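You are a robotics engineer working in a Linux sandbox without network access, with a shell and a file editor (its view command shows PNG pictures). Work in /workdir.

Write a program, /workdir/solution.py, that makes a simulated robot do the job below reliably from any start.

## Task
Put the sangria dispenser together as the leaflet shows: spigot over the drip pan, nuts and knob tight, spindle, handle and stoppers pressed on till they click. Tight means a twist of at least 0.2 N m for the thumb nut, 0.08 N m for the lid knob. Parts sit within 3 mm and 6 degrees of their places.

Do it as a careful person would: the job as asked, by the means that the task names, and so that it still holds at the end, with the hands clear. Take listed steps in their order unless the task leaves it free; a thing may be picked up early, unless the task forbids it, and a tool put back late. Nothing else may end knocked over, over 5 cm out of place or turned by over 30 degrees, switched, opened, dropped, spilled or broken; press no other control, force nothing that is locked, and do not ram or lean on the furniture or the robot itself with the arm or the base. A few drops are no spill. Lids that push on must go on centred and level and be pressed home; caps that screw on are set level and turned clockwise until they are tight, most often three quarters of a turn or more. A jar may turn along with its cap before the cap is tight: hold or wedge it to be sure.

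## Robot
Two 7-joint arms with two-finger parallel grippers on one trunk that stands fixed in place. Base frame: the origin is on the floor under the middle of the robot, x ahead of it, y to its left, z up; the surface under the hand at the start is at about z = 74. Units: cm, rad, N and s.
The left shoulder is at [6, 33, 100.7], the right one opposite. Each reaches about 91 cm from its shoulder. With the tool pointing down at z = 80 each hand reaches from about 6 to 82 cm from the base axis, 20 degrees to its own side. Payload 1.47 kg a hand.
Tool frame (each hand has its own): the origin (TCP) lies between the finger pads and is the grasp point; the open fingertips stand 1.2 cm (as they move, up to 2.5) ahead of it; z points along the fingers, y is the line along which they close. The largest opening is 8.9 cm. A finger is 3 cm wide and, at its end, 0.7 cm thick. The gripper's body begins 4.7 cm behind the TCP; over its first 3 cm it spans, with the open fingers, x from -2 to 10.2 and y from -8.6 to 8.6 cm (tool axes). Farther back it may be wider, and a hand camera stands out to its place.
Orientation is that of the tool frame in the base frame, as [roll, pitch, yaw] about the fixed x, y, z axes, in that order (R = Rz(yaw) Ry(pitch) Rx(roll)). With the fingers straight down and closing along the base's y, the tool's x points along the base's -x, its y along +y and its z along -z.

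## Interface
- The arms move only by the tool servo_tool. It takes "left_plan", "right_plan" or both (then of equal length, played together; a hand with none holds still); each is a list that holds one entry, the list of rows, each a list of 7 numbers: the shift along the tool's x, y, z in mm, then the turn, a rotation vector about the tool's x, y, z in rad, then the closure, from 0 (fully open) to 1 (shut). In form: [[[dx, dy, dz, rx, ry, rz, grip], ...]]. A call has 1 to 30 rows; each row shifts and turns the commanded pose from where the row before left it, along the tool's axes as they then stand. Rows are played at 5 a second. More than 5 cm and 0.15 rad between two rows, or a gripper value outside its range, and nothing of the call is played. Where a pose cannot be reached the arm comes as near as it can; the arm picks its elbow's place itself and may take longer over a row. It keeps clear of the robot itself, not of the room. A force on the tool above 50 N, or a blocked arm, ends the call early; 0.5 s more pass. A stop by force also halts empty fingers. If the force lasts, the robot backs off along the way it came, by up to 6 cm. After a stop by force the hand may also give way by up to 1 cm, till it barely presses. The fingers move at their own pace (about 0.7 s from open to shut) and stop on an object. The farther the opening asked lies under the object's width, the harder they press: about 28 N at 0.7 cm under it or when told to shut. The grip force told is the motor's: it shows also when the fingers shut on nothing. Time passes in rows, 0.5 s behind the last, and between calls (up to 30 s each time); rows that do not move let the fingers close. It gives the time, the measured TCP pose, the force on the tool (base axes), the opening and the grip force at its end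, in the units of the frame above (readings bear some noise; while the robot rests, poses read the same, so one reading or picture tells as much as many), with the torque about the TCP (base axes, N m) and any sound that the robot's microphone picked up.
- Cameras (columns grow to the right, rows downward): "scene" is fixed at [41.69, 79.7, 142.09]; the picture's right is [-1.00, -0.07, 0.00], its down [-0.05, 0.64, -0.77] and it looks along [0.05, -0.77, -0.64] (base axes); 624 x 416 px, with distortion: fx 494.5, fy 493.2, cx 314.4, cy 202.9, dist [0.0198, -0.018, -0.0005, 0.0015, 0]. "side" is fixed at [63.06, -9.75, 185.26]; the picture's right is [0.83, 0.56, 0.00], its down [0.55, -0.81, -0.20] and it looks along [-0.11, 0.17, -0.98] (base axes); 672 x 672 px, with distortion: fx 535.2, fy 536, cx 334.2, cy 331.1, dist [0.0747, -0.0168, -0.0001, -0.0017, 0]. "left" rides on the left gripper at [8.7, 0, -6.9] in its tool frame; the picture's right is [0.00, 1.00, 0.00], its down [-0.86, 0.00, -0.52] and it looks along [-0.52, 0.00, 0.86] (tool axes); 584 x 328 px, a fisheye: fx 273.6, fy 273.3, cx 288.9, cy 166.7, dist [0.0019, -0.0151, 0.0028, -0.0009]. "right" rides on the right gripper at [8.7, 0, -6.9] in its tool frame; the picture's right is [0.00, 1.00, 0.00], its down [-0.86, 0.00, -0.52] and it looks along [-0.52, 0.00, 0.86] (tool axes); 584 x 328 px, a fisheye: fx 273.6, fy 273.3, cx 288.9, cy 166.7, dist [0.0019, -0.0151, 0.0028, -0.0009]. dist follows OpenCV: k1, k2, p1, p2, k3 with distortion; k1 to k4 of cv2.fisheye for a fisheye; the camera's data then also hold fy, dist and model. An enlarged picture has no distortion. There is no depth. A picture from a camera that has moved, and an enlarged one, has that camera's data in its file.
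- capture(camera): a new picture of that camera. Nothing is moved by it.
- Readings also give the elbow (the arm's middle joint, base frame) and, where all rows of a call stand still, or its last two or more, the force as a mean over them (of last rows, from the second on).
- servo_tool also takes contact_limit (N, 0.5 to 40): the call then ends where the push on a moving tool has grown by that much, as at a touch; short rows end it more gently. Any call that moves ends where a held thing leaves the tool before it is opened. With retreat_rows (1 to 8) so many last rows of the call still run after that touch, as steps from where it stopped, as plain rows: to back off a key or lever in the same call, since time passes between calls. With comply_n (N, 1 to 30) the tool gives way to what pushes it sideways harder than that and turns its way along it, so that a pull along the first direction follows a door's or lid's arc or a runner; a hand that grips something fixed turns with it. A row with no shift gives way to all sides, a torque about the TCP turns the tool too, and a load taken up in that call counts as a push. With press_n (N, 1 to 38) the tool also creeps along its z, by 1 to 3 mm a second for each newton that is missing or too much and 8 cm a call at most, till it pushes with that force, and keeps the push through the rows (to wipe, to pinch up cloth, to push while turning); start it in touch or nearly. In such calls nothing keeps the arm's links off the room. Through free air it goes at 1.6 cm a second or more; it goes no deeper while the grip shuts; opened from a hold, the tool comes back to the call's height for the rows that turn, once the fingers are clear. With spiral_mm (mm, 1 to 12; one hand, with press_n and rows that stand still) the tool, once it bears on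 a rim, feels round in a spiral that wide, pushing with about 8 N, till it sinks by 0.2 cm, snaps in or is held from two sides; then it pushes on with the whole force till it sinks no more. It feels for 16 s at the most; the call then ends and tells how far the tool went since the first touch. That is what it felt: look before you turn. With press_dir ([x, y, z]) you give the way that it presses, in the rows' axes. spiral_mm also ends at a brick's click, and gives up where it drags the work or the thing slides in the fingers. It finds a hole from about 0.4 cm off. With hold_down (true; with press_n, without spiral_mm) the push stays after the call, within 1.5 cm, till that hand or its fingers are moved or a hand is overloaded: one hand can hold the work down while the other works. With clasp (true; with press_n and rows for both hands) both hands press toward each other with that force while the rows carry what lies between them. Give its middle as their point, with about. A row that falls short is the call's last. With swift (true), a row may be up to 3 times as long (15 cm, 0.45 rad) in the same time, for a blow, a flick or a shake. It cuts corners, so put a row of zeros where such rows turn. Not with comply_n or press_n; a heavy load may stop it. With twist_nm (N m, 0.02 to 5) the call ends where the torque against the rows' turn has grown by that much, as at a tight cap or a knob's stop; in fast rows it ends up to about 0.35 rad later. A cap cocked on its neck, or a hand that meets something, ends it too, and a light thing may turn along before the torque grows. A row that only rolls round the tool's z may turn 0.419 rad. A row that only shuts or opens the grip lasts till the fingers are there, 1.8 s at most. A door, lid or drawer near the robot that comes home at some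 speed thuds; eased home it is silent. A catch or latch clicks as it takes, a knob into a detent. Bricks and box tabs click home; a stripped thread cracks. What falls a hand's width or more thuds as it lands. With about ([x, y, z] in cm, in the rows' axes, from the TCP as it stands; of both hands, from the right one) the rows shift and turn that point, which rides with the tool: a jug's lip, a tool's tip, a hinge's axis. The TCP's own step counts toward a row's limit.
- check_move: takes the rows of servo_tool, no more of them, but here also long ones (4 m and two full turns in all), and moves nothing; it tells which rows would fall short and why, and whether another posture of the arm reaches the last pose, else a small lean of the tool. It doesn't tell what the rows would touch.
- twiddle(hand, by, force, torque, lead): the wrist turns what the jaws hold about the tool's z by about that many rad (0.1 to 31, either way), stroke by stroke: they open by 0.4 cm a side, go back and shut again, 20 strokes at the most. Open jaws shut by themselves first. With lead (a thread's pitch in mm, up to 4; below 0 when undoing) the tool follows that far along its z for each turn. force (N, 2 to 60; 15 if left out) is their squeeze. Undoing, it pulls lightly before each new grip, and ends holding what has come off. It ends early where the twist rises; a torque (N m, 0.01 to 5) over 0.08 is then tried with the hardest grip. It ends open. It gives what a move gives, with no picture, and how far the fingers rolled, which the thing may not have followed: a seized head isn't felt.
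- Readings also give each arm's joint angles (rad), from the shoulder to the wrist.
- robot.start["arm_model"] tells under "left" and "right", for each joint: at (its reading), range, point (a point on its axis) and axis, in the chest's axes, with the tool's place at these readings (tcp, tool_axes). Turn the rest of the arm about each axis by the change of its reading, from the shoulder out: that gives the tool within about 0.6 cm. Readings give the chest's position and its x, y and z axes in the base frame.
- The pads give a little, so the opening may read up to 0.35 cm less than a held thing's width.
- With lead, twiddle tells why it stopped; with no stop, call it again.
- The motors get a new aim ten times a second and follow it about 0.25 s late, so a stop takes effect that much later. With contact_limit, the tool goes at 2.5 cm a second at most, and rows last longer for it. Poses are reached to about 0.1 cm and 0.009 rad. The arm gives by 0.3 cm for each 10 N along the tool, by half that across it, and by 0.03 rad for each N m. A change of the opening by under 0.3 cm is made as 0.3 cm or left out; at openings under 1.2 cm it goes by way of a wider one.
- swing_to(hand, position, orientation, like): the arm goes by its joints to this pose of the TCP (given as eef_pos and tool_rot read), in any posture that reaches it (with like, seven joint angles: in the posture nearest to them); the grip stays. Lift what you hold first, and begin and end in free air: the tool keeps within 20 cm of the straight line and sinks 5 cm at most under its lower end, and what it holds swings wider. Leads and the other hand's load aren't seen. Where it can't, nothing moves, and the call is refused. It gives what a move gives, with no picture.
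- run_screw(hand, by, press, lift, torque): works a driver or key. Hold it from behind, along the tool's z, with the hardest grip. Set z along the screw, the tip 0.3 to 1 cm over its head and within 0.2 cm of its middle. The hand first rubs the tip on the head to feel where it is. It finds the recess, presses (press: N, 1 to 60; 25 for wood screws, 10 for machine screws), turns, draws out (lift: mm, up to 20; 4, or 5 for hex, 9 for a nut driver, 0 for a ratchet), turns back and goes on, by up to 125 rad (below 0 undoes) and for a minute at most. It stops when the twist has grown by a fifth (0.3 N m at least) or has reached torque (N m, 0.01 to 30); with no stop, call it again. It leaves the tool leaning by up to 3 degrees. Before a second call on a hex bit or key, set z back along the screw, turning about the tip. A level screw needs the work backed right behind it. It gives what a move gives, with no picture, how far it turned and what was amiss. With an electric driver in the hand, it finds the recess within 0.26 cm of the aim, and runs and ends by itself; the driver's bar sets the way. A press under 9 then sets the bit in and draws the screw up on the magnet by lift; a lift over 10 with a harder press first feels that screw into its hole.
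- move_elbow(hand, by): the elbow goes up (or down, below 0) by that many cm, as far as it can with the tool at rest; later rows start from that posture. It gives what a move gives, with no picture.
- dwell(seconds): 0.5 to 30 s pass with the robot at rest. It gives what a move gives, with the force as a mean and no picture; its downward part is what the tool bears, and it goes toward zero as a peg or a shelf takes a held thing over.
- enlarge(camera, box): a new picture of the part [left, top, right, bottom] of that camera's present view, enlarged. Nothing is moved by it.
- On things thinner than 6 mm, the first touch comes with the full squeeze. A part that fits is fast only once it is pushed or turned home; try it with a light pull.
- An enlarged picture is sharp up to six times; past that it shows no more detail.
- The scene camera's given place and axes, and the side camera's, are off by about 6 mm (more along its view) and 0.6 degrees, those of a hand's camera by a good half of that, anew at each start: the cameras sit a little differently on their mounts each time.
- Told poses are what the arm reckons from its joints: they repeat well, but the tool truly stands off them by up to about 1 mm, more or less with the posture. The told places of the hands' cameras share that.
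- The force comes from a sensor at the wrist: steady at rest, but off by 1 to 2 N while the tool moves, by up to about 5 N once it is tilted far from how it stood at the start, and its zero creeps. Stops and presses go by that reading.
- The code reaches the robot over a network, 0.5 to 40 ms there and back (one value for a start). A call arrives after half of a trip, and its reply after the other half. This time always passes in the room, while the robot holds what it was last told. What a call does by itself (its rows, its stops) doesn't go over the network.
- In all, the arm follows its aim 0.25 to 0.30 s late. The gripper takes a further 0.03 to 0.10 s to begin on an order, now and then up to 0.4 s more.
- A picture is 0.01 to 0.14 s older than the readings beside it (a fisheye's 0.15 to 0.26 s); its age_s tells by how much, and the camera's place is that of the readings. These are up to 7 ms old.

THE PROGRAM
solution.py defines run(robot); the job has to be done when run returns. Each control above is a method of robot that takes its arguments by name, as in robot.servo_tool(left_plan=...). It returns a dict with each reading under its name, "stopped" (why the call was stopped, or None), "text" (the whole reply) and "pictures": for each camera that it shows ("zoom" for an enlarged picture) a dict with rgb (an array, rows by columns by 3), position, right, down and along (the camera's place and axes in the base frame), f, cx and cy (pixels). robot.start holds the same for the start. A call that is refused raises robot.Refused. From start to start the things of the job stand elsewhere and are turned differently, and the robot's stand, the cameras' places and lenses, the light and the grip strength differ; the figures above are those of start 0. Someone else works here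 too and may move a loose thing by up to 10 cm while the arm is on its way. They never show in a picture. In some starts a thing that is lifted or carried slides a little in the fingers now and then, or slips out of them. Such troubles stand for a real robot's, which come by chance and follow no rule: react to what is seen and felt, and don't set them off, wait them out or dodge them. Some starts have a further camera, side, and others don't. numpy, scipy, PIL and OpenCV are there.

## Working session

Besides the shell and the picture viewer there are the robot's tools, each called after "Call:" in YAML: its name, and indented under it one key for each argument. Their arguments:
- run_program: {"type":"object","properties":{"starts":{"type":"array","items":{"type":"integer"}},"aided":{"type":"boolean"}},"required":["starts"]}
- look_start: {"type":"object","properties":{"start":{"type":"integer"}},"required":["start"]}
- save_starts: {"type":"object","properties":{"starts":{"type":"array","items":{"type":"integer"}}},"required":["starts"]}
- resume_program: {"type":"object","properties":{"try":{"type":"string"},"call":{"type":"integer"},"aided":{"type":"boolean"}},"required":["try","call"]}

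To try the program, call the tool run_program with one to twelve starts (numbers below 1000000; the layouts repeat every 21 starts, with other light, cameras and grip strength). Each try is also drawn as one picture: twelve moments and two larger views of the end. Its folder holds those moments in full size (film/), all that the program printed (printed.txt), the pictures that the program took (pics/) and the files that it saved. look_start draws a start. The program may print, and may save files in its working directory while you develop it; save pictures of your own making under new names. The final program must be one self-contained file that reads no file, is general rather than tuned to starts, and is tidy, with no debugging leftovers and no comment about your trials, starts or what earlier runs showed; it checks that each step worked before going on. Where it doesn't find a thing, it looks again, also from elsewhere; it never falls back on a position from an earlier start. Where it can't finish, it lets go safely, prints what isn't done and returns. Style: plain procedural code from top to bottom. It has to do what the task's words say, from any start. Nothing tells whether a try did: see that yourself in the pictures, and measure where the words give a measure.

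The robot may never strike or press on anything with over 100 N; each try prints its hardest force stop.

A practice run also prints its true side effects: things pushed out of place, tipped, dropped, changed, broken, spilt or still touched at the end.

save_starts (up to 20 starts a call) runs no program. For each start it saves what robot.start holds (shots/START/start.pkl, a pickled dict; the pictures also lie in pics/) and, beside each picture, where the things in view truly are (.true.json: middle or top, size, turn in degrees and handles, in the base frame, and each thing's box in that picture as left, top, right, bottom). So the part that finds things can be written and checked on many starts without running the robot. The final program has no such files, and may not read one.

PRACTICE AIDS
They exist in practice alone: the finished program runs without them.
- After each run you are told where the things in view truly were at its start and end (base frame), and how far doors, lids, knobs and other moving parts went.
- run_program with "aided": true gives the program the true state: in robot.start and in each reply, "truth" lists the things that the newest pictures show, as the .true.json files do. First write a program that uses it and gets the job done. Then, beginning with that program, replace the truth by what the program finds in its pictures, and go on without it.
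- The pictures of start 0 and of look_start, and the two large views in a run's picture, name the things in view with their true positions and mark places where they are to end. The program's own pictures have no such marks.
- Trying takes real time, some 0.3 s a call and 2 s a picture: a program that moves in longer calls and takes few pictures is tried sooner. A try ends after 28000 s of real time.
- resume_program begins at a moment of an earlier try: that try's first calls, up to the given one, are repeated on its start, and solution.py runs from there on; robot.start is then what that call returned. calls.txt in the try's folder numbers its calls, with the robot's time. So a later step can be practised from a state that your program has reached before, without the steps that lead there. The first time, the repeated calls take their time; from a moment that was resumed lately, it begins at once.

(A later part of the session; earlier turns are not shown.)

```bash
cd /workdir && cat src/h_plan.py src/z_run.py
```

```text
# ---------------------------------------------------------------- planning grasps

def grip(low, width, lean, x=0.0, y=0.0, headings=(0,), spare=2.0, cost=0.0):
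    """Where fingers take an upright part: how low their tips go, how far the tool may lean, how much wider they come.

    With little to spare, one finger is in a slot.
    """
    return [dict(at=(x, y, low), heading=heading, width=width, lean=lean, spare=spare, cost=cost, slot=spare < 1)
            for heading in headings]


ACROSS = (np.pi / 2, -np.pi / 2)
GRIPS = {
    "base": grip(1.35, 1.3, 0.2, x=11.6, headings=ACROSS),
    "leg": grip(6.2, 2.6, 1.1),
    "shelf": grip(0.25, 3.05, 0.3, x=6.95, headings=ACROSS),
    "nut": grip(0.35, 2.75, 0.9),
    "grate": grip(0.85, 4.8, 0.1, headings=ACROSS[:1]) + grip(0.25, 4.8, 0.9, headings=ACROSS[:1])
    + grip(0.25, 4.8, 1.1, y=-2.8, headings=ACROSS[:1], cost=1),
    "pan": grip(0.3, 5.6, 0.9, headings=ACROSS[:1]),
    "pan with grate": grip(0.3, 5.6, 0.7, headings=ACROSS[:1])
    + grip(0.88, 3.85, 0.16, y=3.29, headings=(0, np.pi), spare=0.9, cost=1)
    + grip(0.88, 3.85, 0.25, y=3.29, headings=(0, np.pi), spare=0.9, cost=2),
    "jar": [one for a in np.arange(16) * np.pi / 8
            for one in grip(12.6, 0.6, 0.4, 5.9 * np.cos(a), 5.9 * np.sin(a), a + np.array(ACROSS), spare=2.4)],
    "spindle": grip(1.85, 2.4, 0.3),
    "handle": grip(1.7, 1.95, 0.6),
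    "ice tube": grip(10.95, 4.4, 0.7) + grip(8.5, 4.4, 1.2),
    "basket": grip(10.95, 4.4, 0.7) + grip(8.5, 4.4, 1.2),
    "blue stopper": grip(0.95, 4.4, 0.9),
    "red stopper": grip(0.95, 4.4, 0.9),
    "knob": grip(1.5, 3.15, 0.9),
    "lid": grip(1.95, 0.8, 1.0),
    "lid with knob": grip(3.3, 3.15, 0.9),
}
BACK = 8.0  # how far from a grasp the tool stops to look, and withdraws to


def fingertips(point, heading, lean, width, corner):
    """The tool's pose with its fingertips at a point, which lies so far along their edge."""
    return frame(point) @ pointing(heading, lean) @ frame((-corner, 0, -tip(width)))


def reaching(one, lean):
    """The tool's pose with the lowest corner of its fingertips as deep as a grip asks, and near its point."""
    corner = 0 if one["slot"] else -np.clip(3 * lean, -1, 1)
    return fingertips(one["at"] + UP * (1.5 - abs(corner)) * abs(np.sin(lean)), one["heading"], lean, one["width"], corner)


def grasps(part):
    """The ways to take a part as it lies, each with the tool's pose in the part's frame."""
    name = " with ".join(member["kind"] for member in family(part))
    found = []
    for one in GRIPS[name]:
        if part["pose"][2, 2] > 0.9:
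            leans = [lean for lean in (0, 0.08, 0.16, 0.25, 0.35, 0.45, 0.6, 0.75, 0.9, 1.0, 1.1, 1.2) if lean <= one["lean"]]
            for lean in sorted({*leans, *np.negative(leans)}):
                found.append(dict(one, pose=reaching(one, lean), cost=one["cost"] + abs(lean) * (1 + 0.3 * (lean < 0))))
            continue
        height = apply(part["pose"], one["at"])[2] - TABLE
        for tilt in np.arange(-0.9, 1.1, 0.15):
            for side in (1, -1):
                lean = side * (np.arccos(part["pose"][2, 2]) - tilt)
                corner = side * np.sign(tilt) * np.clip(1.5 - (height - 0.25) / max(abs(np.sin(tilt)), 0.01), 0, 1.2)
                pose = fingertips(one["at"], one["heading"], lean, one["width"], corner)
                found.append(dict(one, pose=pose, cost=0.5 * (tilt ** 2 + lean ** 2)))
    return found


def symmetries(part, pose):
    """The turns about a part's axis that leave it the same. On its side, those that keep the jaws level."""
    count = KINDS[part["kind"]]["fold"] or 24
    if abs(pose[2, 2]) < 0.9:
        return np.array([spin(np.arctan2(pose[2, 1], pose[2, 0]) + angle) for angle in (0, np.pi)])
    return np.array([spin(2 * np.pi * i / count) for i in range(count)])


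def rate(hand, ways, width, solids, own=(), other_arm=None):
    """The cost of each of many ways (rows of tool poses), and the posture in which it begins.

    The fingers have to keep clear of the solids, and the rest of the arm of those of own as well.
    """
    cost, first = np.full(len(ways), np.inf), np.zeros((len(ways), 7))
    wrists = apply(ways, [0, 0, -24.7]) - state[hand]["points"][0]
    index = np.flatnonzero((np.linalg.norm(wrists, axis=-1).max(1) < 72.5) & (ways[..., 2, 2].max(1) < -0.3))
    if other_arm is None:
        other_arm = whole_arm(other(hand), state[other(hand)]["home"])
    fingers = placed_balls(ways[index], finger_balls(width))
    fingers = gap(fingers, solids[1:]).min(1) * ((fingers[..., 2] - fingers[..., 3]).min((1, 2)) > TABLE + 0.12)
    index, fingers = index[fingers > 0.08], fingers[fingers > 0.08]
    body = placed_balls(ways[index], body_balls(width))
    body = np.minimum(gap(body, solids), np.minimum(gap(body, own) + 1, gap_between(body, other_arm))).min(1)
    index, extra = index[body > 0.2], (0.15 / (fingers + 0.1) + 0.3 / (np.abs(body) + 0.1))[body > 0.2]
    joints, least = None, np.ones(len(index))
    for k in range(ways.shape[1]):
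        joints, room = solve(hand, ways[index, k], joints)
        arm = arm_balls(hand, joints)
        fits = (room > 0.08) & (np.abs(joints[:, 6]) < 2.85)
        fits &= np.minimum(gap(arm, solids), gap_between(arm, other_arm)) > 0
        if k == 0:
            first[index] = joints
        index, extra, joints, least = index[fits], extra[fits], joints[fits], np.minimum(least, room)[fits]
    cost[index] = extra + 0.06 / least + 0.04 * np.abs(first[index, 6])
    return cost, first


def rate_grasps(hand, options, ways_of, spare, solids, own_of):
    """For each grasp, the best of its ways: (cost, index, first posture)."""
    best = [None] * len(options)
    for width in {one["width"] + spare(one) for one in options}:
        chosen = [i for i, one in enumerate(options) if one["width"] + spare(one) == width]
        ways = np.array([ways_of(options[i]) for i in chosen])
        cost, joints = rate(hand, ways.reshape(-1, *ways.shape[2:]), min(width, OPEN), solids, own_of)
        for i, costs, postures in zip(chosen, cost.reshape(len(chosen), -1), joints.reshape(len(chosen), -1, 7)):
            best[i] = costs.min(), costs.argmin(), postures[costs.argmin()]
    return best


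def picks(hand, part, options):
    """For each grasp, the best way to take a part off the table with it."""
    turns = part["pose"] @ symmetries(part, part["pose"])

    def ways_of(one):
        tools = turns @ one["pose"]
        return np.stack([backed(tools, by) for by in (BACK, 4, 2, 0)] + [shifted(tools, 4 * UP)], 1)

    return rate_grasps(hand, options, ways_of, lambda one: one["spare"], obstacles(*family(part)), solids_of([part]))


def goal_pose(goal):
    return goal["on"]["pose"] @ goal["at"] if goal["on"] else goal["at"]


def way_down(hand, goal, tilt, heights):
    """A part's poses at some heights above a goal. High up, its top may be tilted toward the shoulder."""
    seat = goal_pose(goal)
    axis = np.cross(UP, unit((state[hand]["points"][0] - seat[:3, 3]) * [1, 1, 0]))
    return np.array([frame(seat[:3, 3] + height * UP, axis * tilt * np.clip((height - 4) / 12, 0, 1))
                     @ shifted(seat, -seat[:3, 3]) for height in heights])


def places(hand, part, options, goal, tilt=0.0):
    """For each grasp, the best way to put a part in its place with it."""
    down = way_down(hand, goal, tilt, np.linspace(goal["lift"], goal["short"], 2 + int(goal["lift"] / 2.5)))
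    turns = symmetries(part, down[-1])
    sweep = [down[-1] @ spin(-angle) for angle in (0.5, 1.0, 1.5, 2.0) if goal["twist"]]

    def ways_of(one):
        tools = np.array([*down, *sweep]) @ (turns @ one["pose"])[:, None]
        tools = np.concatenate([tools, *[backed(tools[:, -1:], by) for by in (2, 4, BACK)]], 1)
        return shifted(tools, 1000 * UP * (-tools[:, -1:, 2, 2:3] < np.cos(goal["lean"] + 0.03)))

    return rate_grasps(hand, options, ways_of, lambda one: 0.8, obstacles(*family(part)), [])


def cheapest(jobs):
    return min((job for job in jobs if job and np.isfinite(job["cost"])), key=lambda job: job["cost"], default=None)


def placing(hand, part, options, goal):
    """For each grasp, the best way to put a part in its place with it."""
    ways = [[dict(cost=cost + tilt, tilt=tilt, above=joints, turn=symmetries(part, goal_pose(goal))[turn])
             for cost, turn, joints in places(hand, part, options, goal, tilt)]
            for tilt in ((0.0, 0.2, 0.4) if goal["lift"] > 15 else (0.0,))]
    return [min(tilted, key=lambda way: way["cost"]) for tilted in zip(*ways)]


def plan(part, goal=None):
    """The best way to take a part and put it in its place in one go, or None. With no goal, just to take it."""
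    options, jobs = grasps(part), []
    for hand in HANDS:
        useful = [(one, pick) for one, pick in zip(options, picks(hand, part, options)) if np.isfinite(pick[0])]
        ways = placing(hand, part, [one for one, _ in useful], goal) if goal else [dict(cost=0, turn=np.eye(4))] * len(useful)
        for (one, (cost, turn, joints)), way in zip(useful, ways):
            turn = symmetries(part, part["pose"])[turn]
            jobs.append(dict(one | way, part=part, goal=goal, hand=hand, joints=joints, pose=turn @ one["pose"],
                             turn=way["turn"] @ inverse(turn), cost=cost + one["cost"] + way["cost"]))
    return cheapest(jobs)


def new_goal(kind, on, at, entry=0.0, lift=None, short=0.0, lean=1.2, force=5.0, twist=0.0, turns=0.0, click=0.0):
    """A place for a kind of part, on another part or on the table.

    The part comes down from lift above its place, first meets the other one at entry, and is let down to within
    short of it with force. The tool leans by lean at the most. From there the part is screwed till the twist
    is reached, or pressed with up to click N.
    """
    return dict(kind=kind, on=on, at=at, entry=entry, lift=lift or entry + 2.3, short=short, lean=lean, force=force,
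                twist=twist, turns=turns, click=click, turned=0.0, heard=0, part=None, done=False, tries=0)


def free_spots(radius, solids):
    """Places on the table with room for a part and the fingers, the handiest first."""
    x0, x1, y0, y1 = table_area()
    grid = np.dstack(np.meshgrid(np.arange(x0 + radius + 2.5, x1, 2.0), np.arange(y0 + radius + 2.5, y1 - radius - 2.5, 2.0)))
    grid = at_height(grid.reshape(-1, 2), TABLE + 1)
    room = np.min([distance(grid + z * UP, solids, 30.0) + z / 3 for z in (0, 3, 12)], axis=0) - radius
    reach = np.array([np.linalg.norm((grid - state[hand]["points"][0])[:, :2], axis=1) for hand in HANDS])
    cost = 6 / np.clip(room, 0.1, 8) + np.maximum(reach.max(0) - 60, 0) / 15 + np.abs(reach.min(0) - 42).clip(8) / 10
    spots = []
    for i in np.argsort(cost):
        if room[i] > 1.5 and reach[:, i].min() < 72 and all(np.linalg.norm(grid[i, :2] - spot) > 6 for spot in spots):
            spots.append(grid[i, :2])
    return spots[:14]


def table_goals(part):
    """Ways to set a part down on the table, the handiest first."""
    shape, area = KINDS[part["kind"]], table_area()
    solids = [(pose, [*solid[:7], 0, 0]) for pose, solid in obstacles(*family(part))[1:] + state["reserved"]]
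    points = apply(inverse(part["pose"]), part_points([part]))
    spots = free_spots(max(np.ptp(points[:, :2], axis=0).min() / 2, 2.0), solids)
    rests = shape.get("rests", [STANDING])
    for rest in [rests[0]] + [rest for rest in rests[1:] if abs(rest[2, 2]) < 0.9 and part["pose"][2, 2] < 0.9]:
        span = 2 * np.pi / (shape["fold"] or 1) if shape["fold"] or abs(rest[2, 2]) < 0.9 else 0.1
        for pose in [frame((*spot, TABLE), (0, 0, yaw)) @ rest for spot in spots for yaw in np.arange(0, span, np.pi / 4)]:
            placed = apply(pose, points)
            inside = (placed[:, :2] > area[0::2] + 1).all() and (placed[:, :2] < area[1::2] - 1).all()
            if inside and distance(placed, solids).min() > 1.2:
                yield new_goal(part["kind"], None, pose, lift=3.0)


def plan_move_aside(part, then):
    """A way to set a part down on the table at a place from which then finds a good plan, or None."""
    pose, found = part["pose"], []
    for goal in table_goals(part):
        move_part(part, goal["at"])
        onward = then()
        move_part(part, pose)
        first = onward and plan(part, goal)
        if first:
            found.append(dict(first, cost=first["cost"] + 2 * onward["cost"]))
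        if len(found) == 5:
            break
    return cheapest(found)


def carry_out(job):
    """Takes a part and puts it on another one or on the table. The base is slid."""
    hand, part, goal = job["hand"], job["part"], job["goal"]
    log("JOB", part["kind"], "->", goal["on"] and goal["on"]["kind"], job["hand"], "cost", job["cost"], "tilt", job.get("tilt"), "lean", np.arccos(min(1, -(part["pose"] @ job["pose"])[2, 2])), part["pose"][:3, 3], goal_pose(goal)[:3, 3])  # DEV
    if goal["force"] < 4:
        study(hand, goal)
    grab(job)
    goal["heard"] = state["heard"]
    if part["kind"] == "base":
        move(hand, shifted(tool_pose(hand), (goal["at"] - part["pose"])[:3, 3]), step=0.5, contact_limit=30)
        goal["at"] = level(shifted(part["pose"], (TABLE - part["pose"][2, 3]) * UP))
    elif not move(hand, shifted(tool_pose(hand), 4 * UP), step=1, contact_limit=12):
        put(job)
        goal["turned"] = 0.0
    elif not goal["turned"]:
        let_go(hand)
        raise Trouble(f"the {part['kind']} is stuck")
    if goal["twist"]:
        screw(hand, part, goal)
    let_go(hand)
    if not goal["on"]:
        move_part(part, goal["at"])
        refit_loose(part, look_at(hand, part))
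    elif not goal["twist"]:
        inspect(part, goal, hand)
        if goal["part"] is None:
            raise Trouble(f"the {part['kind']} is not seen in its place")
        inspect_load(part, hand)


def inspect_load(host, hand=None):
    """Sees whether what lies loosely in a part is still in its place, and else takes up that step again."""
    for goal in state["steps"]:
        if goal["on"] is host and goal["done"] and not goal["twist"]:
            inspect(goal["part"], goal, hand)
            goal["done"] = goal["part"] is not None


def at_goal(part, goal):
    """Whether a part was last known to be at a goal, in its place or not."""
    return goal["on"] and part["kind"] == goal["kind"] and np.linalg.norm((part["pose"] - goal_pose(goal))[:2, 3]) < 1.5


def recover(goal):
    """Frees the hands after trouble, and finds the parts that are no longer where they were."""
    for hand in HANDS:
        if state[hand]["held"]:
            set_down(hand)
    for part in state["parts"]:
        if at_goal(part, goal) and part["on"] is None:
            if part["lost"]:
                inspect(part, goal)
            in_base = part["kind"] == "pan" or part["kind"] == "grate" and goal["on"]["on"]
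            if in_base and not part["lost"] and part["on"] is None:
                rub_in(part, goal, 0.5 if part["kind"] == "pan" else 1.3)
                inspect(part, goal)
            if part["on"]:
                inspect_load(part)
        if part["lost"]:
            locate(part)
            inspect_load(part)


def advance(goal):
    """Does the next thing that a step needs: presses its part home, brings that part, or makes way for it."""
    if goal["part"] is not None:
        if goal["click"]:
            press_home(goal)
        goal["done"] = True
        return
    job = next_job(goal) if goal["on"] else first_job(state["steps"])
    if job:
        carry_out(job)
    else:
        mount(named("base")[0], goal)


def next_step():
    return next((goal for goal in state["steps"] if not goal["done"]), None)


def assemble():
    """Takes the steps in their order. After trouble a step is tried again, a few times."""
    while goal := next_step():
        if not goal["tries"]:  # DEV
            dump(f"s{[one is goal for one in state['steps']].index(True)}")  # DEV
            log("STEP", [one is goal for one in state["steps"]].index(True), goal["kind"], "cpu", round(_time.process_time()), _time.strftime("%H:%M:%S"))  # DEV
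        goal["tries"] += 1
        try:
            recover(goal)
            if next_step() is goal:
                advance(goal)
        except Trouble as trouble:
            log("TROUBLE", trouble)  # DEV
            dump(f"t{state['ncall']}")  # DEV
            goal["tries"] += 4
            if goal["tries"] > 40:
                raise
        if goal["tries"] > 45:
            raise Trouble(f"the {goal['kind']} cannot be brought to its place")


def clear_hand(hand):
    """Sets down what a hand still holds, and takes it away from the table."""
    try:
        if state[hand]["held"]:
            set_down(hand)
        park(hand)
    except (Trouble, state["robot"].Refused) as trouble:
        print(f"The {hand} hand could not go back as planned: {trouble}.")
        if state[hand]["held"]:
            move(hand, shifted(tool_pose(hand), (TABLE - 1 - part_points(carried(hand))[:, 2].min()) * UP), contact_limit=4)
        loosen(hand)
        move(hand, backed(tool_pose(hand), BACK), contact_limit=10)


def run(robot):
    state.update(robot=robot, read=dict(robot.start), heard=0, steps=[])
    read_arms(robot.start)
    for hand, y in zip(HANDS, (48, -48)):
        state[hand]["home"] = solve(hand, shifted(pointing(0, 0.1), [30, y, 114]))[0][0]
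    try:
        survey()
        state["steps"] = leaflet_steps()
        assemble()
        print("The dispenser is assembled.")
    except Exception as trouble:
        log(_tb.format_exc())  # DEV
        left = ", ".join(goal["kind"] for goal in state["steps"] if not goal["done"])
        print(f"Stopped: {trouble}. Not done: {left or 'all steps'}.")
    for hand in sorted(HANDS, key=lambda hand: not state[hand]["held"]):
        clear_hand(hand)
    dump("end")  # DEV
```

```bash
cd /workdir && cat src/i_skills.py
```

```text
# ---------------------------------------------------------------- taking and placing

SEEN = 0.3  # the share of a part's edges that a picture has to show


def look_at(hand, part):
    """Views that show as much of a part as the hand's camera can from where it is."""
    middle, radius = extent(part)
    sideways = radius * tool_pose(hand)[:3, 1]
    return [look(hand, middle + share * sideways, radius + 2) for share in ((0,) if radius < 8.5 else (-0.5, 0.5))]


def refit(part, views, spread, pivot=None, enough=SEEN, guess=(0, 0, 0)):
    """Corrects the pose of a part and of what is on it, if some views show enough of it. Gives the share shown."""
    members = [new_part(member["kind"], shifted(member["pose"], guess)) for member in family(part)]
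    pose, quality = fit(members, views, known_parts(*family(part)), spread, pivot)
    log("refit", part["kind"], round(quality, 2), quality > enough, (pose - part["pose"])[:3, 3], rotvec(pose @ inverse(part["pose"])))  # DEV
    if quality > enough:
        move_part(part, pose)
    return quality


def refit_loose(part, views):
    """Corrects the pose of a part on the table. Tells whether the views show it there, and what is on it."""
    quality = refit(part, views, loose_spread(part, 0.3))
    if quality < 0.55:
        quality = max(quality, refit(part, views, loose_spread(part, 0.7), enough=max(quality + 0.05, 0.45)))
    return quality > SEEN and all(refit(member, views, loose_spread(member, 0.1)) > SEEN for member in family(part)[1:])


def refit_host(goal, views):
    """Corrects the pose of the part that is to take another one. Flat views correct it only across their sight."""
    host, seat = goal["on"], goal_pose(goal)[:3, 3]
    sight = min((unit(seat - camera(view)[:3, 3]) for view in views), key=lambda way: way[2])
    spread = [0.3, 0.3, 0, 0, 0, 0.03 * bool(KINDS[host["kind"]]["fold"])] if sight[2] < -0.5 else [0, 0.15, 0, 0, 0, 0]
    if refit(host, views, spread, frame(seat, (0, 0, np.arctan2(sight[1], sight[0])))) < SEEN and not host["on"]:
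        host["lost"] = True
        raise Trouble(f"the {host['kind']} is not where it was")


def study(hand, goal):
    """Looks at a narrow place from two sides, as it may not show well behind the part that goes there."""
    host, mouth = goal["on"], goal_pose(goal)[:3, 3] + goal["entry"] * UP
    views = look_around(mouth, extent(new_part(goal["kind"], STANDING))[1] + 2, 2, [hand], family(host))
    if views and host["on"]:
        refit_host(goal, views)
    elif views and not recognise(host, views, table_area(mouth, 2), [STANDING]):
        raise Trouble(f"the {host['kind']} is not where it was")


def grab(job):
    """Looks at a loose part once more and grips it."""
    hand, part = job["hand"], job["part"]
    set_opening(hand, job["width"] + job["spare"])
    travel(hand, job["joints"])
    part["lost"] = not refit_loose(part, look_at(hand, part))
    if part["lost"]:
        raise Trouble(f"the {part['kind']} is not where it was")
    top = family(part)[-1]
    tool = top["pose"] @ inverse(top["at"]) @ job["pose"]
    touched = move(hand, backed(tool, 5), backed(tool, 1.4), step=1, contact_limit=4)
    for aside in () if touched else (0, 0.17, -0.17):
        centre(hand, [0, 0, 1.4], apply(tool, [0, aside, 0]))
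        move(hand, shifted(tool_pose(hand), 1.4 * tool[:3, 2]), step=0.3, contact_limit=4)
        if (inverse(tool) @ tool_pose(hand))[2, 3] > -0.25:
            set_opening(hand, 0)
            break
        log("caught", (inverse(tool) @ tool_pose(hand))[:3, 3])  # DEV
    log("take", part["kind"], hand, touched, reading(hand, "width"), job["width"], (inverse(tool) @ tool_pose(hand))[:3, 3])  # DEV
    if abs(reading(hand, "width") + 0.05 - job["width"]) > 0.4:
        part["lost"] = True
        set_opening(hand, job["width"] + job["spare"])
        move(hand, backed(tool, BACK))
        raise Trouble(f"the fingers missed the {part['kind']}")
    pose = inverse(tool_pose(hand)) @ part["pose"]
    pose[1, 3] -= apply(pose, job["pose"][:3, 3])[1]
    state[hand]["held"] = dict(part=part, pose=pose, width=float(reading(hand, "width")), origin=part["pose"],
                               slack=0.35 if job["slot"] else 0.9)


def loosen(hand):
    """Opens the fingers a little from what they hold."""
    held, state[hand]["held"] = state[hand]["held"], None
    set_opening(hand, held["width"] + held["slack"] if held else reading(hand, "width") + 0.9)


def let_go(hand):
    loosen(hand)
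    move(hand, backed(tool_pose(hand), 2), backed(tool_pose(hand), BACK))


def aim(hand, goal):
    """Sees whether the held part has slid or turned in the fingers, and where the part that is to take it stands.

    One view tells distances poorly, so along the line of sight the part is taken to have slid only downward.
    """
    held, tool = state[hand]["held"], tool_pose(hand)
    part, views = held["part"], look_at(hand, held["part"])
    jaws = frame(tool[:3, 3], (0, 0, np.arctan2(-tool[0, 1], tool[1, 1])))
    height, enough = part["pose"][2, 3], SEEN
    depth = part_points(family(part))[:, 2].max() - apply(tool, [0, 0, tip(held["width"])])[2]
    for slide in np.arange(0, np.clip(depth - 0.3, 0.5, 3.5)):
        guess = (height - slide - part["pose"][2, 3]) * UP
        enough = max(enough, refit(part, views, [0.3, 0.1, 0.6, 0, 0, 0], jaws, enough, guess) + 0.06)
    refit(part, views, [0.3, 0.1, 0.5, 0.08, 0.1, 0.02], jaws, enough + 0.02)
    slid = (part["pose"] @ inverse(held["pose"]) - tool)[:3, 3]
    sight = unit(extent(part)[0] - camera(views[0])[:3, 3])
    weighted = sight * [1, 1, 0.02]
    move_part(part, shifted(part["pose"], -sight * (weighted @ slid) / (weighted @ sight + 0.05)))
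    log("slid", (part["pose"] @ inverse(held["pose"]) - tool)[:3, 3], "sight", sight)  # DEV
    held["pose"] = inverse(tool) @ part["pose"]
    if goal["on"]:
        refit_host(goal, views + [look(hand, goal_pose(goal)[:3, 3], 12)])


def height_over(part, goal):
    return (part["pose"] - goal_pose(goal))[2, 3]


def push_down(hand, force):
    """The options of a call that pushes straight down."""
    return dict(press_n=force, press_dir=(-UP @ tool_pose(hand)[:3, :3]).tolist())


def sink(hand, part, goal):
    """Lets a held part straight down till it bears on something, slowly where that is to be expected."""
    heights = [height_over(part, goal)]
    while heights[-1] > goal["short"] - 0.5:
        near = min(abs(heights[-1] - goal["entry"]), abs(heights[-1] - goal["short"])) < 0.7
        heights.append(heights[-1] - (0.14 if near else 0.5))
    move(hand, *[shifted(tool_pose(hand), (height - heights[0]) * UP) for height in heights], contact_limit=goal["force"])
    log("sink", part["kind"], (part["pose"] - goal_pose(goal))[:3, 3], reading(hand, "wrist_force"))  # DEV


def probes(hand, point):
    """Level offsets at which to feel for a narrow way in, most of them along the camera's line of sight."""
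    sight = unit(point - (tool_pose(hand) @ CAMERA)[:3, 3])
    steps = sorted(((i, j) for i in range(-3, 4) for j in range(-2, 3)), key=lambda at: np.hypot(at[0] * (0.45 - 0.5 * sight[2]), at[1]))
    ahead = unit(sight * [1, 1, 0])
    return [0.16 * (i * ahead + j * np.cross(UP, ahead)) for i, j in steps[1:11]]


def feel_way(hand, part, goal, over):
    """Sinks the held part from over its goal, and feels for the way on where it catches. Tells whether it got there."""
    origin, resting = state[hand]["held"]["pose"][:3, 3], reading(hand, "wrist_force")
    seated = goal["short"] + np.clip(0.45 * (goal["entry"] - goal["short"]), 0.3, 0.8)
    offsets, spirals, height = probes(hand, over), 2, np.inf
    centre(hand, origin, over)
    for _ in range(11):
        sink(hand, part, goal)
        last, height = height, height_over(part, goal)
        if height < seated or not goal["on"]:
            return True
        if height < goal["entry"] - 1:
            if height < 2.5 and last - height < 0.1:
                return True
            move(hand, shifted(tool_pose(hand), np.clip((reading(hand, "wrist_force") - resting) * [0.04, 0.04, 0], -0.12, 0.12)))
        elif goal["force"] >= 5 and spirals:
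            spirals -= 1
            play(hand, np.zeros((3, 6)), spiral_mm=4, **push_down(hand, 8))
        elif goal["force"] < 5 and offsets:
            move(hand, shifted(tool_pose(hand), 0.4 * UP))
            centre(hand, origin, over + offsets.pop(0))
        else:
            break
    return False


def lower(job):
    """Lets the held part down to its goal, or else takes it up again. Tells whether it got there."""
    hand, part, goal = job["hand"], job["part"], job["goal"]
    heights = np.linspace(goal["lift"], goal["entry"] + 0.6, 2 + int(2 * (goal["lift"] - goal["entry"])))
    tools = way_down(hand, goal, job["tilt"], heights) @ job["turn"] @ inverse(state[hand]["held"]["pose"])
    move(hand, tools[0])
    touched = move(hand, *tools[1:], contact_limit=goal["force"])
    if touched and not goal["on"]:
        return True
    if not touched and feel_way(hand, part, goal, goal_pose(goal)[:3, 3] + heights[-1] * UP):
        return True
    rise = max(goal["entry"] + 0.6 - height_over(part, goal), 0)
    move(hand, shifted(tool_pose(hand), rise * UP), *tools[heights > height_over(part, goal) + rise][::-3], tools[0], step=1)
    return False


def put(job):
    """Carries the held part to its goal and lets it down there."""
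    hand, part, goal = job["hand"], job["part"], job["goal"]
    travel(hand, job["above"])
    for _ in range(3):
        aim(hand, goal)
        if lower(job):
            return
    raise Trouble(f"the {part['kind']} does not go into its place")


def set_down(hand):
    """Puts what a hand holds back on the table: where it was, or on a free spot.

    After a slip the fingers may hold nothing, or something that hangs from them in an unknown way.
    """
    held = state[hand]["held"]
    part, lift = held["part"], 3.0
    if part["lost"]:
        call("dwell", seconds=1)
        if reading(hand, "width") < 0.25:
            state[hand]["held"] = None
            return
        held["width"], held["slack"], lift = float(reading(hand, "width")), 1.5, 11.0
    option = dict(pose=inverse(held["pose"]), width=held["width"])
    for goal in [new_goal(part["kind"], None, held["origin"]), *table_goals(part)]:
        goal["lift"] = lift
        job = cheapest(placing(hand, part, [option], goal))
        if job:
            put(dict(job, hand=hand, part=part, goal=goal))
            let_go(hand)
            part["lost"] = True
            return
    raise Trouble(f"there is no room to set the {part['kind']} down")


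def mount(part, goal):
    """Notes that a part is in its place."""
    move_part(part, goal_pose(goal))
    part.update(on=goal["on"], at=goal["at"])
    goal["part"] = part


def judge(part, goal, views):
    """Notes what some views show of a part at its goal: that it is in place, sits askew, or is not there."""
    part["on"] = goal["part"] = None
    move_part(part, goal_pose(goal))
    refit_host(goal, views)
    move_part(part, goal_pose(goal))
    quality = refit(part, views, [0, 0, 0.7, 0, 0, 0.06 * bool(KINDS[part["kind"]]["fold"])])
    rise, askew = height_over(part, goal), abs(yaw_of(inverse(goal_pose(goal)) @ part["pose"]))
    log("check", part["kind"], round(quality, 2), rise, askew)  # DEV
    part["lost"] = quality < SEEN or rise < -0.6
    proud = min(0.3 * goal["entry"], 0.5) + goal["short"] * bool(goal["click"])
    if not part["lost"] and not goal["twist"] and rise < proud and askew < 0.07:
        mount(part, goal)


def inspect(part, goal, hand=None):
    """Sees whether a part is in its place: from where a hand is, and in case of doubt from two more sides."""
    middle, radius = extent(new_part(part["kind"], goal_pose(goal)))
    if hand:
        judge(part, goal, look_at(hand, part) + [look(hand, middle, 12)])
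    if not hand or goal["part"] is None:
        move_part(part, goal_pose(goal))
        part["lost"] = False
        judge(part, goal, look_around(middle, radius + 4, 2, seen=[*family(part), goal["on"]]))


# ---------------------------------------------------------------- screwing and pressing

def free_roll(hand, part, way):
    """How far the upright tool can roll round a part, clockwise (1) or counterclockwise (-1)."""
    angles = np.arange(0.1, 5.8, 0.1)
    joints = reading(hand, "joint angles") + np.outer(way * roll_sign(hand) * angles, np.eye(7)[6])
    free = gap(placed_balls(links(hand, joints)[1], body_balls(reading(hand, "width"))), obstacles(*family(part))) > 0.1
    return 0.1 * np.argmin(np.r_[free & (np.abs(joints[:, 6]) < 2.85), False])


def roll(hand, angle, pace, **options):
    """Rolls the upright tool, by pace a row at the most. Tells how far it went, and whether it was stopped."""
    tool, count = tool_pose(hand), int(abs(angle) / pace) + 1
    stopped = play(hand, [[0, 0, 0, 0, 0, angle / count]] * count, **options)["stopped"]
    return angle / 2 + wrap(yaw_of(inverse(tool) @ tool_pose(hand)) - angle / 2), bool(stopped)


def screw(hand, part, goal):
    """Screws the held part down, stroke by stroke, till two strokes in a row meet the twist."""
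    state[hand]["held"], width, stops = None, reading(hand, "width"), 0
    seat = np.r_[tool_pose(hand)[:2, 3], goal_pose(goal)[2, 3] + GRIPS[part["kind"]][0]["at"][2] + 0.1]
    for _ in range(30):
        quick = goal["turns"] - goal["turned"]
        stroke = min(free_roll(hand, part, 1), quick if quick > 1 else 6)
        went, stopped = roll(hand, stroke, 0.41 if quick > 1 else 0.12, twist_nm=goal["twist"], **push_down(hand, goal["force"]))
        goal["turned"] += went
        log("stroke", went, stopped, goal["turned"], tool_pose(hand)[:3, 3] + [0, 0, -tip(width)] - seat, reading(hand, "wrist_force"), reading(hand, "torque"), reading(hand, "width"))  # DEV
        seat[:2] = (seat[:2] + tool_pose(hand)[:2, 3]) / 2
        if abs(reading(hand, "width") - width) > 0.4 or goal["turned"] > 2 * goal["turns"]:
            break
        if stopped and goal["turned"] < 0.7 * goal["turns"]:
            goal["turned"] += roll(hand, -min(free_roll(hand, part, -1), 3), 0.3, twist_nm=2 * goal["twist"])[0]
            continue
        stops = stops + 1 if stopped else 0
        if stops == 2:
            move_part(goal["on"], shifted(goal["on"]["pose"], (seat - goal_pose(goal)[:3, 3]) * [1, 1, 0]))
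            return mount(part, goal)
        loosen(hand)
        roll(hand, -min(free_roll(hand, part, -1), 1.6 if stopped else 6), 0.41)
        centre(hand, [0, 0, tip(width)], seat)
        set_opening(hand, 0)
    let_go(hand)
    raise Trouble(f"the {part['kind']} does not get tight")


def touches(hand, points, edge, solids, other_arm=None):
    """Ways to set the shut fingertips on one of some points, best first. Leaning ones use their edge if asked to."""
    poses = np.array([fingertips(point, heading, lean, 0, -1.5 * edge * np.sign(lean)) for point in points
                      for heading in np.arange(16) * np.pi / 8 for lean in (0, 0.1, -0.1, 0.2, -0.2, 0.3, -0.3, 0.45, -0.45)])
    cost, joints = rate(hand, np.stack([shifted(poses, by * UP) for by in (4, 2, 0)], 1), 0, solids, other_arm=other_arm)
    cost += 2 * np.arccos(np.minimum(-poses[:, 2, 2], 1))
    return [dict(hand=hand, cost=cost[i], joints=joints[i], pose=poses[i]) for i in np.argsort(cost) if np.isfinite(cost[i])]


def top_of(part):
    return apply(part["pose"], [0, 0, KINDS[part["kind"]]["solids"][-1][3]])


def plan_press(part):
    """How a hand is to press a part home and, for the spigot's parts, how the other one keeps the jar from tipping."""
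    jar = part["on"] if part["on"]["kind"] == "jar" else None
    pairs = []
    for hand in HANDS:
        for press in touches(hand, [top_of(part)], part["kind"] != "spindle", obstacles(part))[:12:3]:
            if jar:
                rim = apply(jar["pose"], [(5.95 * np.cos(a), 5.95 * np.sin(a), 16.9) for a in np.linspace(1.9, 4.38, 5)])
                hold = cheapest(touches(other(hand), rim, False, obstacles(), whole_arm(hand, press["joints"])))
                press = hold and dict(press, hold=hold, cost=press["cost"] + 0.5 * hold["cost"])
            pairs.append(press)
    if not any(pairs):
        raise Trouble(f"the {part['kind']} is out of reach")
    return cheapest(pairs)


def descend(hand, depth, force):
    """Goes slowly down till the tool pushes with a force. Tells whether it does."""
    return move(hand, shifted(tool_pose(hand), -depth * UP), step=0.12, contact_limit=force)


def rub_in(part, goal, reach):
    """Rubs a part that has not dropped into its recess to and fro under the shut fingertips."""
    for hand in HANDS:
        set_opening(hand, 0)
    top = top_of(family(part)[-1])[2] - height_over(part, goal) + goal["entry"]
    point = np.r_[apply(goal_pose(goal), [0.8, 0, 0])[:2], top]
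    touch = cheapest(one for hand in HANDS for one in touches(hand, [point], True, obstacles(*family(part))))
    if not touch:
        raise Trouble(f"the {part['kind']} is out of reach")
    hand = touch["hand"]
    travel(hand, touch["joints"])
    move(hand, shifted(touch["pose"], 0.6 * UP))
    descend(hand, goal["entry"] + 1.2, 3)
    tool = tool_pose(hand)
    for axis in (goal_pose(goal)[:3, 0] * 0.5, goal_pose(goal)[:3, 1] * reach) * 2:
        for side in (1, -1, 0):
            shift = ((tool - tool_pose(hand))[:3, 3] + side * axis) * [1, 1, 0]
            move(hand, shifted(tool_pose(hand), shift), step=0.1, **push_down(hand, 4))
            log("rub", (tool_pose(hand) - touch["pose"])[:3, 3], reading(hand, "wrist_force"))  # DEV
    move(hand, shifted(touch["pose"], 4 * UP))


def press_home(goal):
    """Presses a part with the shut fingertips till it clicks."""
    part = goal["part"]
    for hand in HANDS:
        set_opening(hand, 0)
    press = plan_press(part)
    hand, hold = press["hand"], press.get("hold")
    if hold:
        travel(hold["hand"], hold["joints"])
    travel(hand, press["joints"], alone=not hold)
    try:
        if hold:
            move(hold["hand"], shifted(hold["pose"], 0.5 * UP))
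            descend(hold["hand"], 2.5, 3)
            play(hold["hand"], np.zeros((8, 6)), hold_down=True, **push_down(hold["hand"], 15))
        pose = shifted(press["pose"], (goal["entry"] + 0.3) * UP)
        move(hand, pose)
        for share in (0.6, 0.8, 1):
            centre(hand, [0, 0, tip(0)], apply(pose, [0, 0, tip(0)]))
            descend(hand, goal["entry"] + 2.2, share * goal["click"])
            log("press", part["kind"], (tool_pose(hand) - press["pose"])[:3, 3], reading(hand, "wrist_force"), state["heard"], goal["heard"])  # DEV
            move(hand, pose)
            if state["heard"] > goal["heard"]:
                return
    finally:
        for one in filter(None, (press, hold)):
            move(one["hand"], shifted(one["pose"], 4 * UP), contact_limit=30)
    inspect(part, goal)
    raise Trouble(f"the {part['kind']} does not click")
```

```bash
cd /workdir && cat src/y_steps.py dev/devhead.py mk.sh
```

```text
# ---------------------------------------------------------------- the job

def leaflet_steps():
    """The places of all parts, in the leaflet's order."""
    base, jar, pan, lid = (named(kind)[0] for kind in ("base", "jar", "pan", "lid"))
    rods = sorted(((STAND_X + x, y) for x, y in CORNERS), key=lambda rod: -apply(base["pose"], [*rod, 0])[0])
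    steps = [new_goal("base", None, base["pose"])]
    steps += [new_goal("leg", base, frame((*rod, 1.8)), entry=12.5, force=6) for rod in rods]
    steps += [new_goal("shelf", base, frame((STAND_X, 0, 11.3)), entry=3.0, force=6)]
    steps += [new_goal("nut", base, frame((*rod, 12.7)), entry=1.6, short=0.8, lean=0, twist=0.3, turns=36) for rod in rods]
    steps += [new_goal("grate", pan, frame((0, 0, 0.2)), entry=1.4, short=0.7, force=3),
              new_goal("pan", base, frame((8.05, 0, 1.2)), entry=0.6, short=0.6, force=4),
              new_goal("jar", base, frame((STAND_X, 0, 11.9)), entry=0.8, lift=3.5, force=6),
              new_goal("spindle", jar, frame((SPIGOT_X, 0, 2.6)), entry=1.8, short=0.8, force=3, click=30),
              new_goal("handle", jar, frame((SPIGOT_X, 0, 5.23)), entry=1.0, short=0.3, force=3, click=30)]
    steps += [new_goal(kind, jar, frame((0, y, 1.3)), entry=0.75, lift=16.2, force=4)
              for kind, y in (("ice tube", -2.75), ("basket", 2.75))]
    steps += [new_goal(kind, named(tube)[0], frame((0, 0, 11.4)), entry=0.8, lift=4.8, short=0.2, click=38)
              for kind, tube in (("blue stopper", "ice tube"), ("red stopper", "basket"))]
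    steps += [new_goal("knob", lid, frame((0, 0, 1.8)), entry=1.2, short=0.5, lean=0, force=13, twist=0.13, turns=16.5),
              new_goal("lid", jar, frame((0, 0, 15.2)), entry=0.8, force=15)]
    place_base(steps)
    return steps


def loose(kind):
    return [part for part in named(kind) if part["on"] is None]


def best_plan(goal):
    """The best way to bring one of the loose parts of its kind to a goal in one go, or None."""
    return cheapest(plan(part, goal) for part in loose(goal["kind"]))


def access(goal):
    """The best way to put a part at a goal, wherever it lay; None if there is none."""
    part = loose(goal["kind"])[0]
    options = grasps(part)
    return cheapest(dict(cost=way["cost"] + one["cost"]) for hand in HANDS
                    for one, way in zip(options, placing(hand, part, options, goal)))


def loose_parts():
    return [part for part in known_parts() if part["on"] is None and part["kind"] in LOOSE]


def imagine_gone(parts, question):
    """The answer to a question, asked as if some parts were not on the table."""
    for part in parts:
        move_part(part, shifted(part["pose"], -50 * UP))
    answer = question()
    for part in parts:
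        move_part(part, shifted(part["pose"], 50 * UP))
    return answer


def move_neighbour(points, then, keep=()):
    """A way to move aside one of the loose parts near some points that keep then from finding a plan, or None."""
    near = sorted(without(loose_parts(), keep), key=lambda part: cdist(part_points([part]), points).min())[:6]
    if not imagine_gone(near, then):
        return None
    for part in sorted(near[::-1], key=lambda part: extent(part)[1] < 8):
        if imagine_gone(without(near, [part]), then):
            near = without(near, [part])
    for part in near:
        job = plan(part) and plan_move_aside(part, lambda: imagine_gone(without(near, [part]), then))
        if job:
            return job
    return None


def clear_away(part, then):
    """A way to move a part aside, or first one that keeps the hands from it; None if there is none."""
    if plan(part):
        return plan_move_aside(part, then) or plan_move_aside(part, lambda: plan(part))
    return move_neighbour([part["pose"][:3, 3]], lambda: plan(part), [part])


def next_job(goal):
    """The next thing to do for a goal: to put its part there, or first to move that or another part."""
    parts, host = loose(goal["kind"]), goal["on"]
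    if not access(goal):
        parts = [host] if host["on"] is None and host["kind"] in LOOSE else []
        then, places = (lambda: access(goal)), [goal_pose(goal)[:3, 3]]
    else:
        job = best_plan(goal)
        if job:
            return job
        then, places = (lambda: best_plan(goal)), [part["pose"][:3, 3] for part in parts]
    for part in parts:
        job = plan(part) and plan_move_aside(part, then)
        if job:
            return job
    job = move_neighbour(places, then, [host, *loose(goal["kind"])]) or parts and clear_away(parts[0], then)
    if not job:
        raise Trouble(f"there is no way to bring the {goal['kind']} to its place")
    return job


def foresee(steps, kind, question):
    """The answer to a question about the next goal of a kind, asked as things will stand when its turn comes."""
    things = state["parts"] + steps
    saved = [dict(thing) for thing in things]
    for goal in steps:
        if goal["part"] is None and goal["kind"] == kind:
            break
        if goal["part"] is None:
            mount(loose(goal["kind"])[0], goal)
    answer = question(goal)
    for thing, was in zip(things, saved):
        thing.update(was)
    return answer


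def cut_off(steps, part):
    """Whether the finished steps will keep the hands from a part, even with its neighbours out of the way."""
    return not foresee(steps, part["kind"], lambda _: imagine_gone(without(loose_parts(), [part]), lambda: plan(part)))


def place_base(steps):
    """Sets where the base is to stand: so near that upright tools reach its rods, and the parts behind it."""
    base, goal = named("base")[0], steps[0]
    rods = apply(base["pose"], [(STAND_X + x, y, 0) for x, y in CORNERS])
    far = cdist(rods[:, :2], [state[hand]["points"][0][:2] for hand in HANDS]).min(1).max()
    most = min(part_points([base])[:, 0].min() - table_area()[0] - 1, 11)
    places = [shifted(base["pose"], [-by, 0, 0]) for by in (min(1.1 * (far - 65), most) * (far > 67), most)]
    stuck = [part for part in loose_parts() if part["pose"][0, 3] > base["pose"][0, 3] and not plan(part)]
    counts = []
    for goal["at"] in places:
        counts.append(sum(cut_off(steps, part) and not foresee(steps, "leg", lambda _: plan(part)) for part in stuck))
    goal["at"] = places[np.argmin(counts)]


def plan_slide(base, goal):
    """The best way to slide the base to a goal, or None."""
    options, shift, jobs = grasps(base), (goal["at"] - base["pose"])[:3, 3], []

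    def ways_of(one):
        tool = base["pose"] @ one["pose"]
        return np.array([[backed(tool, BACK), backed(tool, 4), *(shifted(tool, share * shift) for share in (0, 0.3, 0.7, 1)),
                          backed(shifted(tool, shift), BACK)]])

    for hand in HANDS:
        rated = rate_grasps(hand, options, ways_of, lambda one: one["spare"], obstacles(base), solids_of([base]))
        jobs += [dict(one, part=base, goal=goal, hand=hand, joints=joints, cost=cost + one["cost"])
                 for one, (cost, _, joints) in zip(options, rated)]
    return cheapest(jobs)


def first_job(steps):
    """The next thing to do before the stand is built: to bring the base nearer, and the parts that it would cut off."""
    base, goal = named("base")[0], steps[0]
    parts = loose_parts()

    def rescue(part):
        return clear_away(part, lambda: foresee(steps, part["kind"], lambda later: plan(part, later)))

    if np.linalg.norm((goal["at"] - base["pose"])[:2, 3]) > 1.5:
        state["reserved"] = [(pose, slab(0, 1.8, 13.3, 9.5, x=1.0)) for pose in (base["pose"], goal["at"])]
        ahead = [part for part in parts if distance(part_points([part]), state["reserved"][1:]).min() < 0
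                 and distance(part_points([part]), solids_of([new_part("base", goal["at"])])).min() < 2.5]
        job = rescue(ahead[0]) if ahead else plan_slide(base, goal) or move_neighbour(
            [apply(goal["at"], [12, 0, 0])], lambda: plan_slide(base, goal))
        if job:
            return job
    state["reserved"], goal["at"] = [], base["pose"]
    for part in [part for part in parts if not part["judged"]]:
        later = foresee(steps, part["kind"], lambda _: plan(part))
        now = later and later["cost"] > 1.6 and plan(part)
        job = (now and later["cost"] > now["cost"] + 0.7 or not later and cut_off(steps, part)) and rescue(part)
        part["judged"] = not job or job["part"] is part
        if job:
            return job
    return None


import time as _time, pickle as _pickle, traceback as _tb  # DEV
_LOG = []  # DEV
def log(*a):  # DEV
    np.set_printoptions(precision=3, suppress=True, linewidth=200)  # DEV
    line = "%.0f/%d " % (state["read"].get("clock", 0), state.get("ncall", 0)) + " ".join(("%.3f" % x) if isinstance(x, (float, np.floating)) else str(x) for x in a)  # DEV
    with open("log.txt", "a") as f: f.write(line + "\n")  # DEV
def dump(name):  # DEV
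    _pickle.dump({k: v for k, v in state.items() if k not in ("robot", "views")} | dict(read={k: v for k, v in state["read"].items() if k != "pictures"}), open(name + ".pkl", "wb"))  # DEV
def trace(name, arguments, reply):  # DEV
    state["ncall"] = state.get("ncall", 0) + 1  # DEV
    hand = arguments.get("hand") or arguments.get("camera") or ("left" if "left_plan" in arguments else "right" if "right_plan" in arguments else None)  # DEV
    text = ""  # DEV
    if hand in HANDS:  # DEV
        opt = {k: v for k, v in arguments.items() if k not in ("left_plan", "right_plan", "hand", "like", "position", "orientation", "camera")}  # DEV
        text = " ".join(str(x) for x in (hand[0], len(arguments.get(hand + "_plan", [[]])[0]), opt or "", *[k[0] + str(state["read"][hand + "_" + k]) for k in ("eef_pos", "tool_rot", "wrist_force", "torque", "width")]))  # DEV
        text += " | " + " ".join(l[:150] for l in reply["text"].split("\n") if name != "enlarge" and not l.startswith(("left_", "right_", "chest", "clock", "left joints allow", "right joints allow")))  # DEV
    with open("trace.txt", "a") as f: f.write("%d %.1f %s %s\n" % (state["ncall"], state["read"]["clock"], name[:5], text))  # DEV
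def reload(robot, f, n):  # DEV
    state.update(_pickle.load(open(f, "rb")))  # DEV
    state.update(robot=robot); state["read"].update(robot.start); state.setdefault("heard", 0)  # DEV
    for p in state["parts"]: p.setdefault("at", np.eye(4))  # DEV
    for h in HANDS: state[h].setdefault("lens", _pickle.load(open(f"/workdir/shots/{n % 21}/start.pkl", "rb"))["pictures"][h])  # DEV
#!/bin/bash
# mk.sh [runfile] : dev build.  mk.sh final : final build without DEV lines
cd /workdir
if [ "$1" = final ]; then cat src/[a-z]_*.py | grep -v '# DEV$' > solution.py
else cat src/[a-y]_*.py dev/devhead.py ${1:-src/z_run.py} > solution.py; fi
python -c "import ast;ast.parse(open('solution.py').read())"; wc -l solution.py
```

```bash
cd /workdir && cat tmp/p2.py && cat dev/mock.py | head -80 && grep -ho "w-[0-9.]*" runs/021_start2*/trace.txt | sort | uniq -c | head; python -m pyflakes solution.py 2>&1 | head
```

```text
exec(open('dev/mock.py').read())
def fix(n):
    restore(runof(n)+'/survey.pkl',n);state['reserved']=[]
    for p in state['parts']:p.update(at=np.eye(4),judged=False,lost=False)
    table=state['table'][0]['pose'];state['room']=state['room'][:2]+[(table, slab(0, high, 33, 50, y=side * far)) for side in (-1, 1) for high, far in ((3.5, 97), (10, 103))]
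    if n==14:
        named('handle')[0]['pose']=frame((33.7,-15.3,74),(0,0,-0.785))@KINDS['handle']['rests'][0]
if sys.argv[0].endswith('p2.py'):
  for n in map(int,sys.argv[1:]):
    fix(n);out=[];t0=time.time();steps=leaflet_steps();last=None
    try:
      for _ in range(12):
        t=time.time();j=first_job(steps)
        if not j:break
        d=np.linalg.norm((j['part']['pose']-j['goal']['at'])[:2,3])
        move_part(j['part'],j['goal']['at']);out.append(f"<{j['part']['kind'][:5]} {d:.0f} {time.time()-t:.0f}s>")
      mount(named('base')[0],steps[0])
      for g in steps[1:]:
        for _ in range(5):
            t=time.time();j=next_job(g)
            if j['goal'] is g:
                mount(j['part'],g)
                if j['cost']>2:out.append(f"{g['kind'][:4]}:{j['hand'][0]}{j['cost']:.1f}")
                break
            move_part(j['part'],j['goal']['at']);out.append(f"({j['part']['kind'][:5]} {time.time()-t:.0f}s)")
        else: out.append('LOOP')
        if g['click']:
            for h in HANDS: state['read'][h+'_width']=0
            p=plan_press(g['part']);a=np.arccos(min(1,-p['pose'][2,2]))
            if a>0.05: out.append(f"P{g['kind'][0]}{a:.1f}")
    except Trouble as e: out.append(str(e).upper())
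    print(n,' '.join(out[0:]),round(time.time()-t0),flush=True)
exec(open('/workdir/dev/off.py').read())
def log(*a):
    if VERBOSE: print(*a)
def trace(*a): pass
def dump(*a): pass
VERBOSE=False
class Mock:
    class Refused(Exception): pass
    def __init__(s,n):
        s.start=pickle.load(open(f'/workdir/shots/{n%21}/start.pkl','rb'));s.r={k:v for k,v in s.start.items() if k!='pictures'};s.swings=0
    def put(s,h,q):
        T=links(h,q)[1];s.r[h+'_joint angles']=list(q);s.r[h+'_eef_pos']=list(T[:3,3]);s.r[h+'_tool_rot']=list(Rotation.from_matrix(T[:3,:3]).as_euler('xyz'))
    def swing_to(s,hand,position,orientation,like):
        s.r['clock']+=0.7+np.abs(np.array(like)-s.r[hand+'_joint angles']).max()/0.89;s.put(hand,np.array(like));s.swings+=1;return dict(s.r)
    def dwell(s,seconds): return dict(s.r)
def boot(n):
    robot=Mock(n);state.clear();state.update(robot=robot,read=dict(robot.start));read_arms(robot.start)
    for hand, y in zip(HANDS, (48, -48)):
        state[hand]["home"] = solve(hand, shifted(pointing(0, 0.1), [30, y, 114]))[0][0]
    return robot
def restore(f,n):
    robot=Mock(n);state.clear();state.update(pickle.load(open(f,'rb')));state['robot']=robot;robot.r=dict(state['read']);return robot
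def shots(run):
    """call number -> view, from a run's trace"""
    out={};fs=sorted(glob.glob(run+'/pics/*_zoom.png'),key=lambda f:int(os.path.basename(f).split('_')[0]))
    n=sum(l.split()[2]=='enlar' for l in open(run+'/trace.txt'));fs=fs[-n:]
    for l in open(run+'/trace.txt'):
        t=l.split()
        if t[2]=='enlar':
            f=fs[len(out)]
            out[int(t[0])]=(f,'left' if t[3]=='l' else 'right',float(l.split(' w')[-1].split()[0]))
    return out
def confirms(run,kind):
    sh=shots(run);res=[]
    for l in open(run+'/log.txt'):
        if ' confirm '+kind in l:
            c=int(l.split()[0].split('/')[1]);res.append([loadv(*sh[k]) for k in sorted(k for k in sh if k<=c)[-2:]])
    return res
def crop(v,p,size=300,r=None,draw=True):
    m,rad=extent(p);c=project(v,m[None])[0];h=int((r or rad*1.25)*v['f']/np.linalg.norm(camera(v)[:3,3]-m));c=np.clip(c,h,583-h).astype(int)
    return overlay(v,[p] if draw else [],size/(2*h),[c[0]-h,c[1]-h,c[0]+h,c[1]+h])[:size,:size]
def runof(n): return f'runs/013_start{n}' if n in (0,1,3,6,7,8,9) else f'runs/018_start{n}' if n in (14,16,17,18,19) else f'runs/015_start{n}'
def survey_views(n,count=16):
    sh=shots(runof(n));return [loadv(*sh[k]) for k in sorted(sh)[:count]]
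python3.13: No module named pyflakes
```

```bash
cd /workdir && export OMP_NUM_THREADS=1 OPENBLAS_NUM_THREADS=1 && ./mk.sh && (timeout 560 python tmp/p2.py 10 11 12 13 14 3 > tmp/pa.txt 2>&1 & timeout 560 python tmp/p2.py 15 16 17 18 19 > tmp/pb.txt 2>&1; wait); cat tmp/pa.txt tmp/pb.txt; grep -ho " w[0-9.-]* |" runs/021_start2*/trace.txt | sort | uniq -c | sort -k2 | head
```

```text
2023 solution.py
10 (nut 8s) (nut 6s) (pan 1s) pan:l2.0 (spind 1s) (knob 8s) 60
11 <spind 48 6s> (grate 1s) pan:l2.1 (lid 2s) 34
12 pan:r2.1 (lid 1s) 33
13 <pan 35 0s> <base 11 0s> (nut 9s) (nut 3s) (ice t 5s) pan:r2.2 (baske 9s) (lid 1s) (knob 5s) 60
14 <base 3 0s> <spind 46 4s> pan:l2.2 (lid 1s) 27
3 (nut 5s) spin:r2.2 (handl 1s) (lid 3s) 42
15 <nut 46 6s> <base 11 0s> pan:r2.2 (lid 2s) 41
16 <leg 30 9s> <spind 33 1s> <base 5 0s> (nut 9s) pan:l2.2 (ice t 9s) bask:r2.0 (lid 1s) 54
17 <spind 30 5s> (nut 6s) (grate 1s) pan:r2.0 (handl 1s) (lid 2s) 43
18 <blue  26 6s> <nut 22 6s> <base 7 0s> <grate 22 5s> pan:r2.1 (handl 1s) (red s 4s) (lid 1s) 45
19 <base 3 0s> (grate 2s) pan:l2.1 (ice t 9s) (spind 2s) (handl 1s) (lid 2s) 43
    275  w0.0 |
     13  w0.47 |
     12  w0.48 |
     23  w0.51 |
      1  w0.56 |
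      1  w0.68 |
     17  w0.75 |
     12  w0.76 |
     11  w0.77 |
      4  w1.32 |
```

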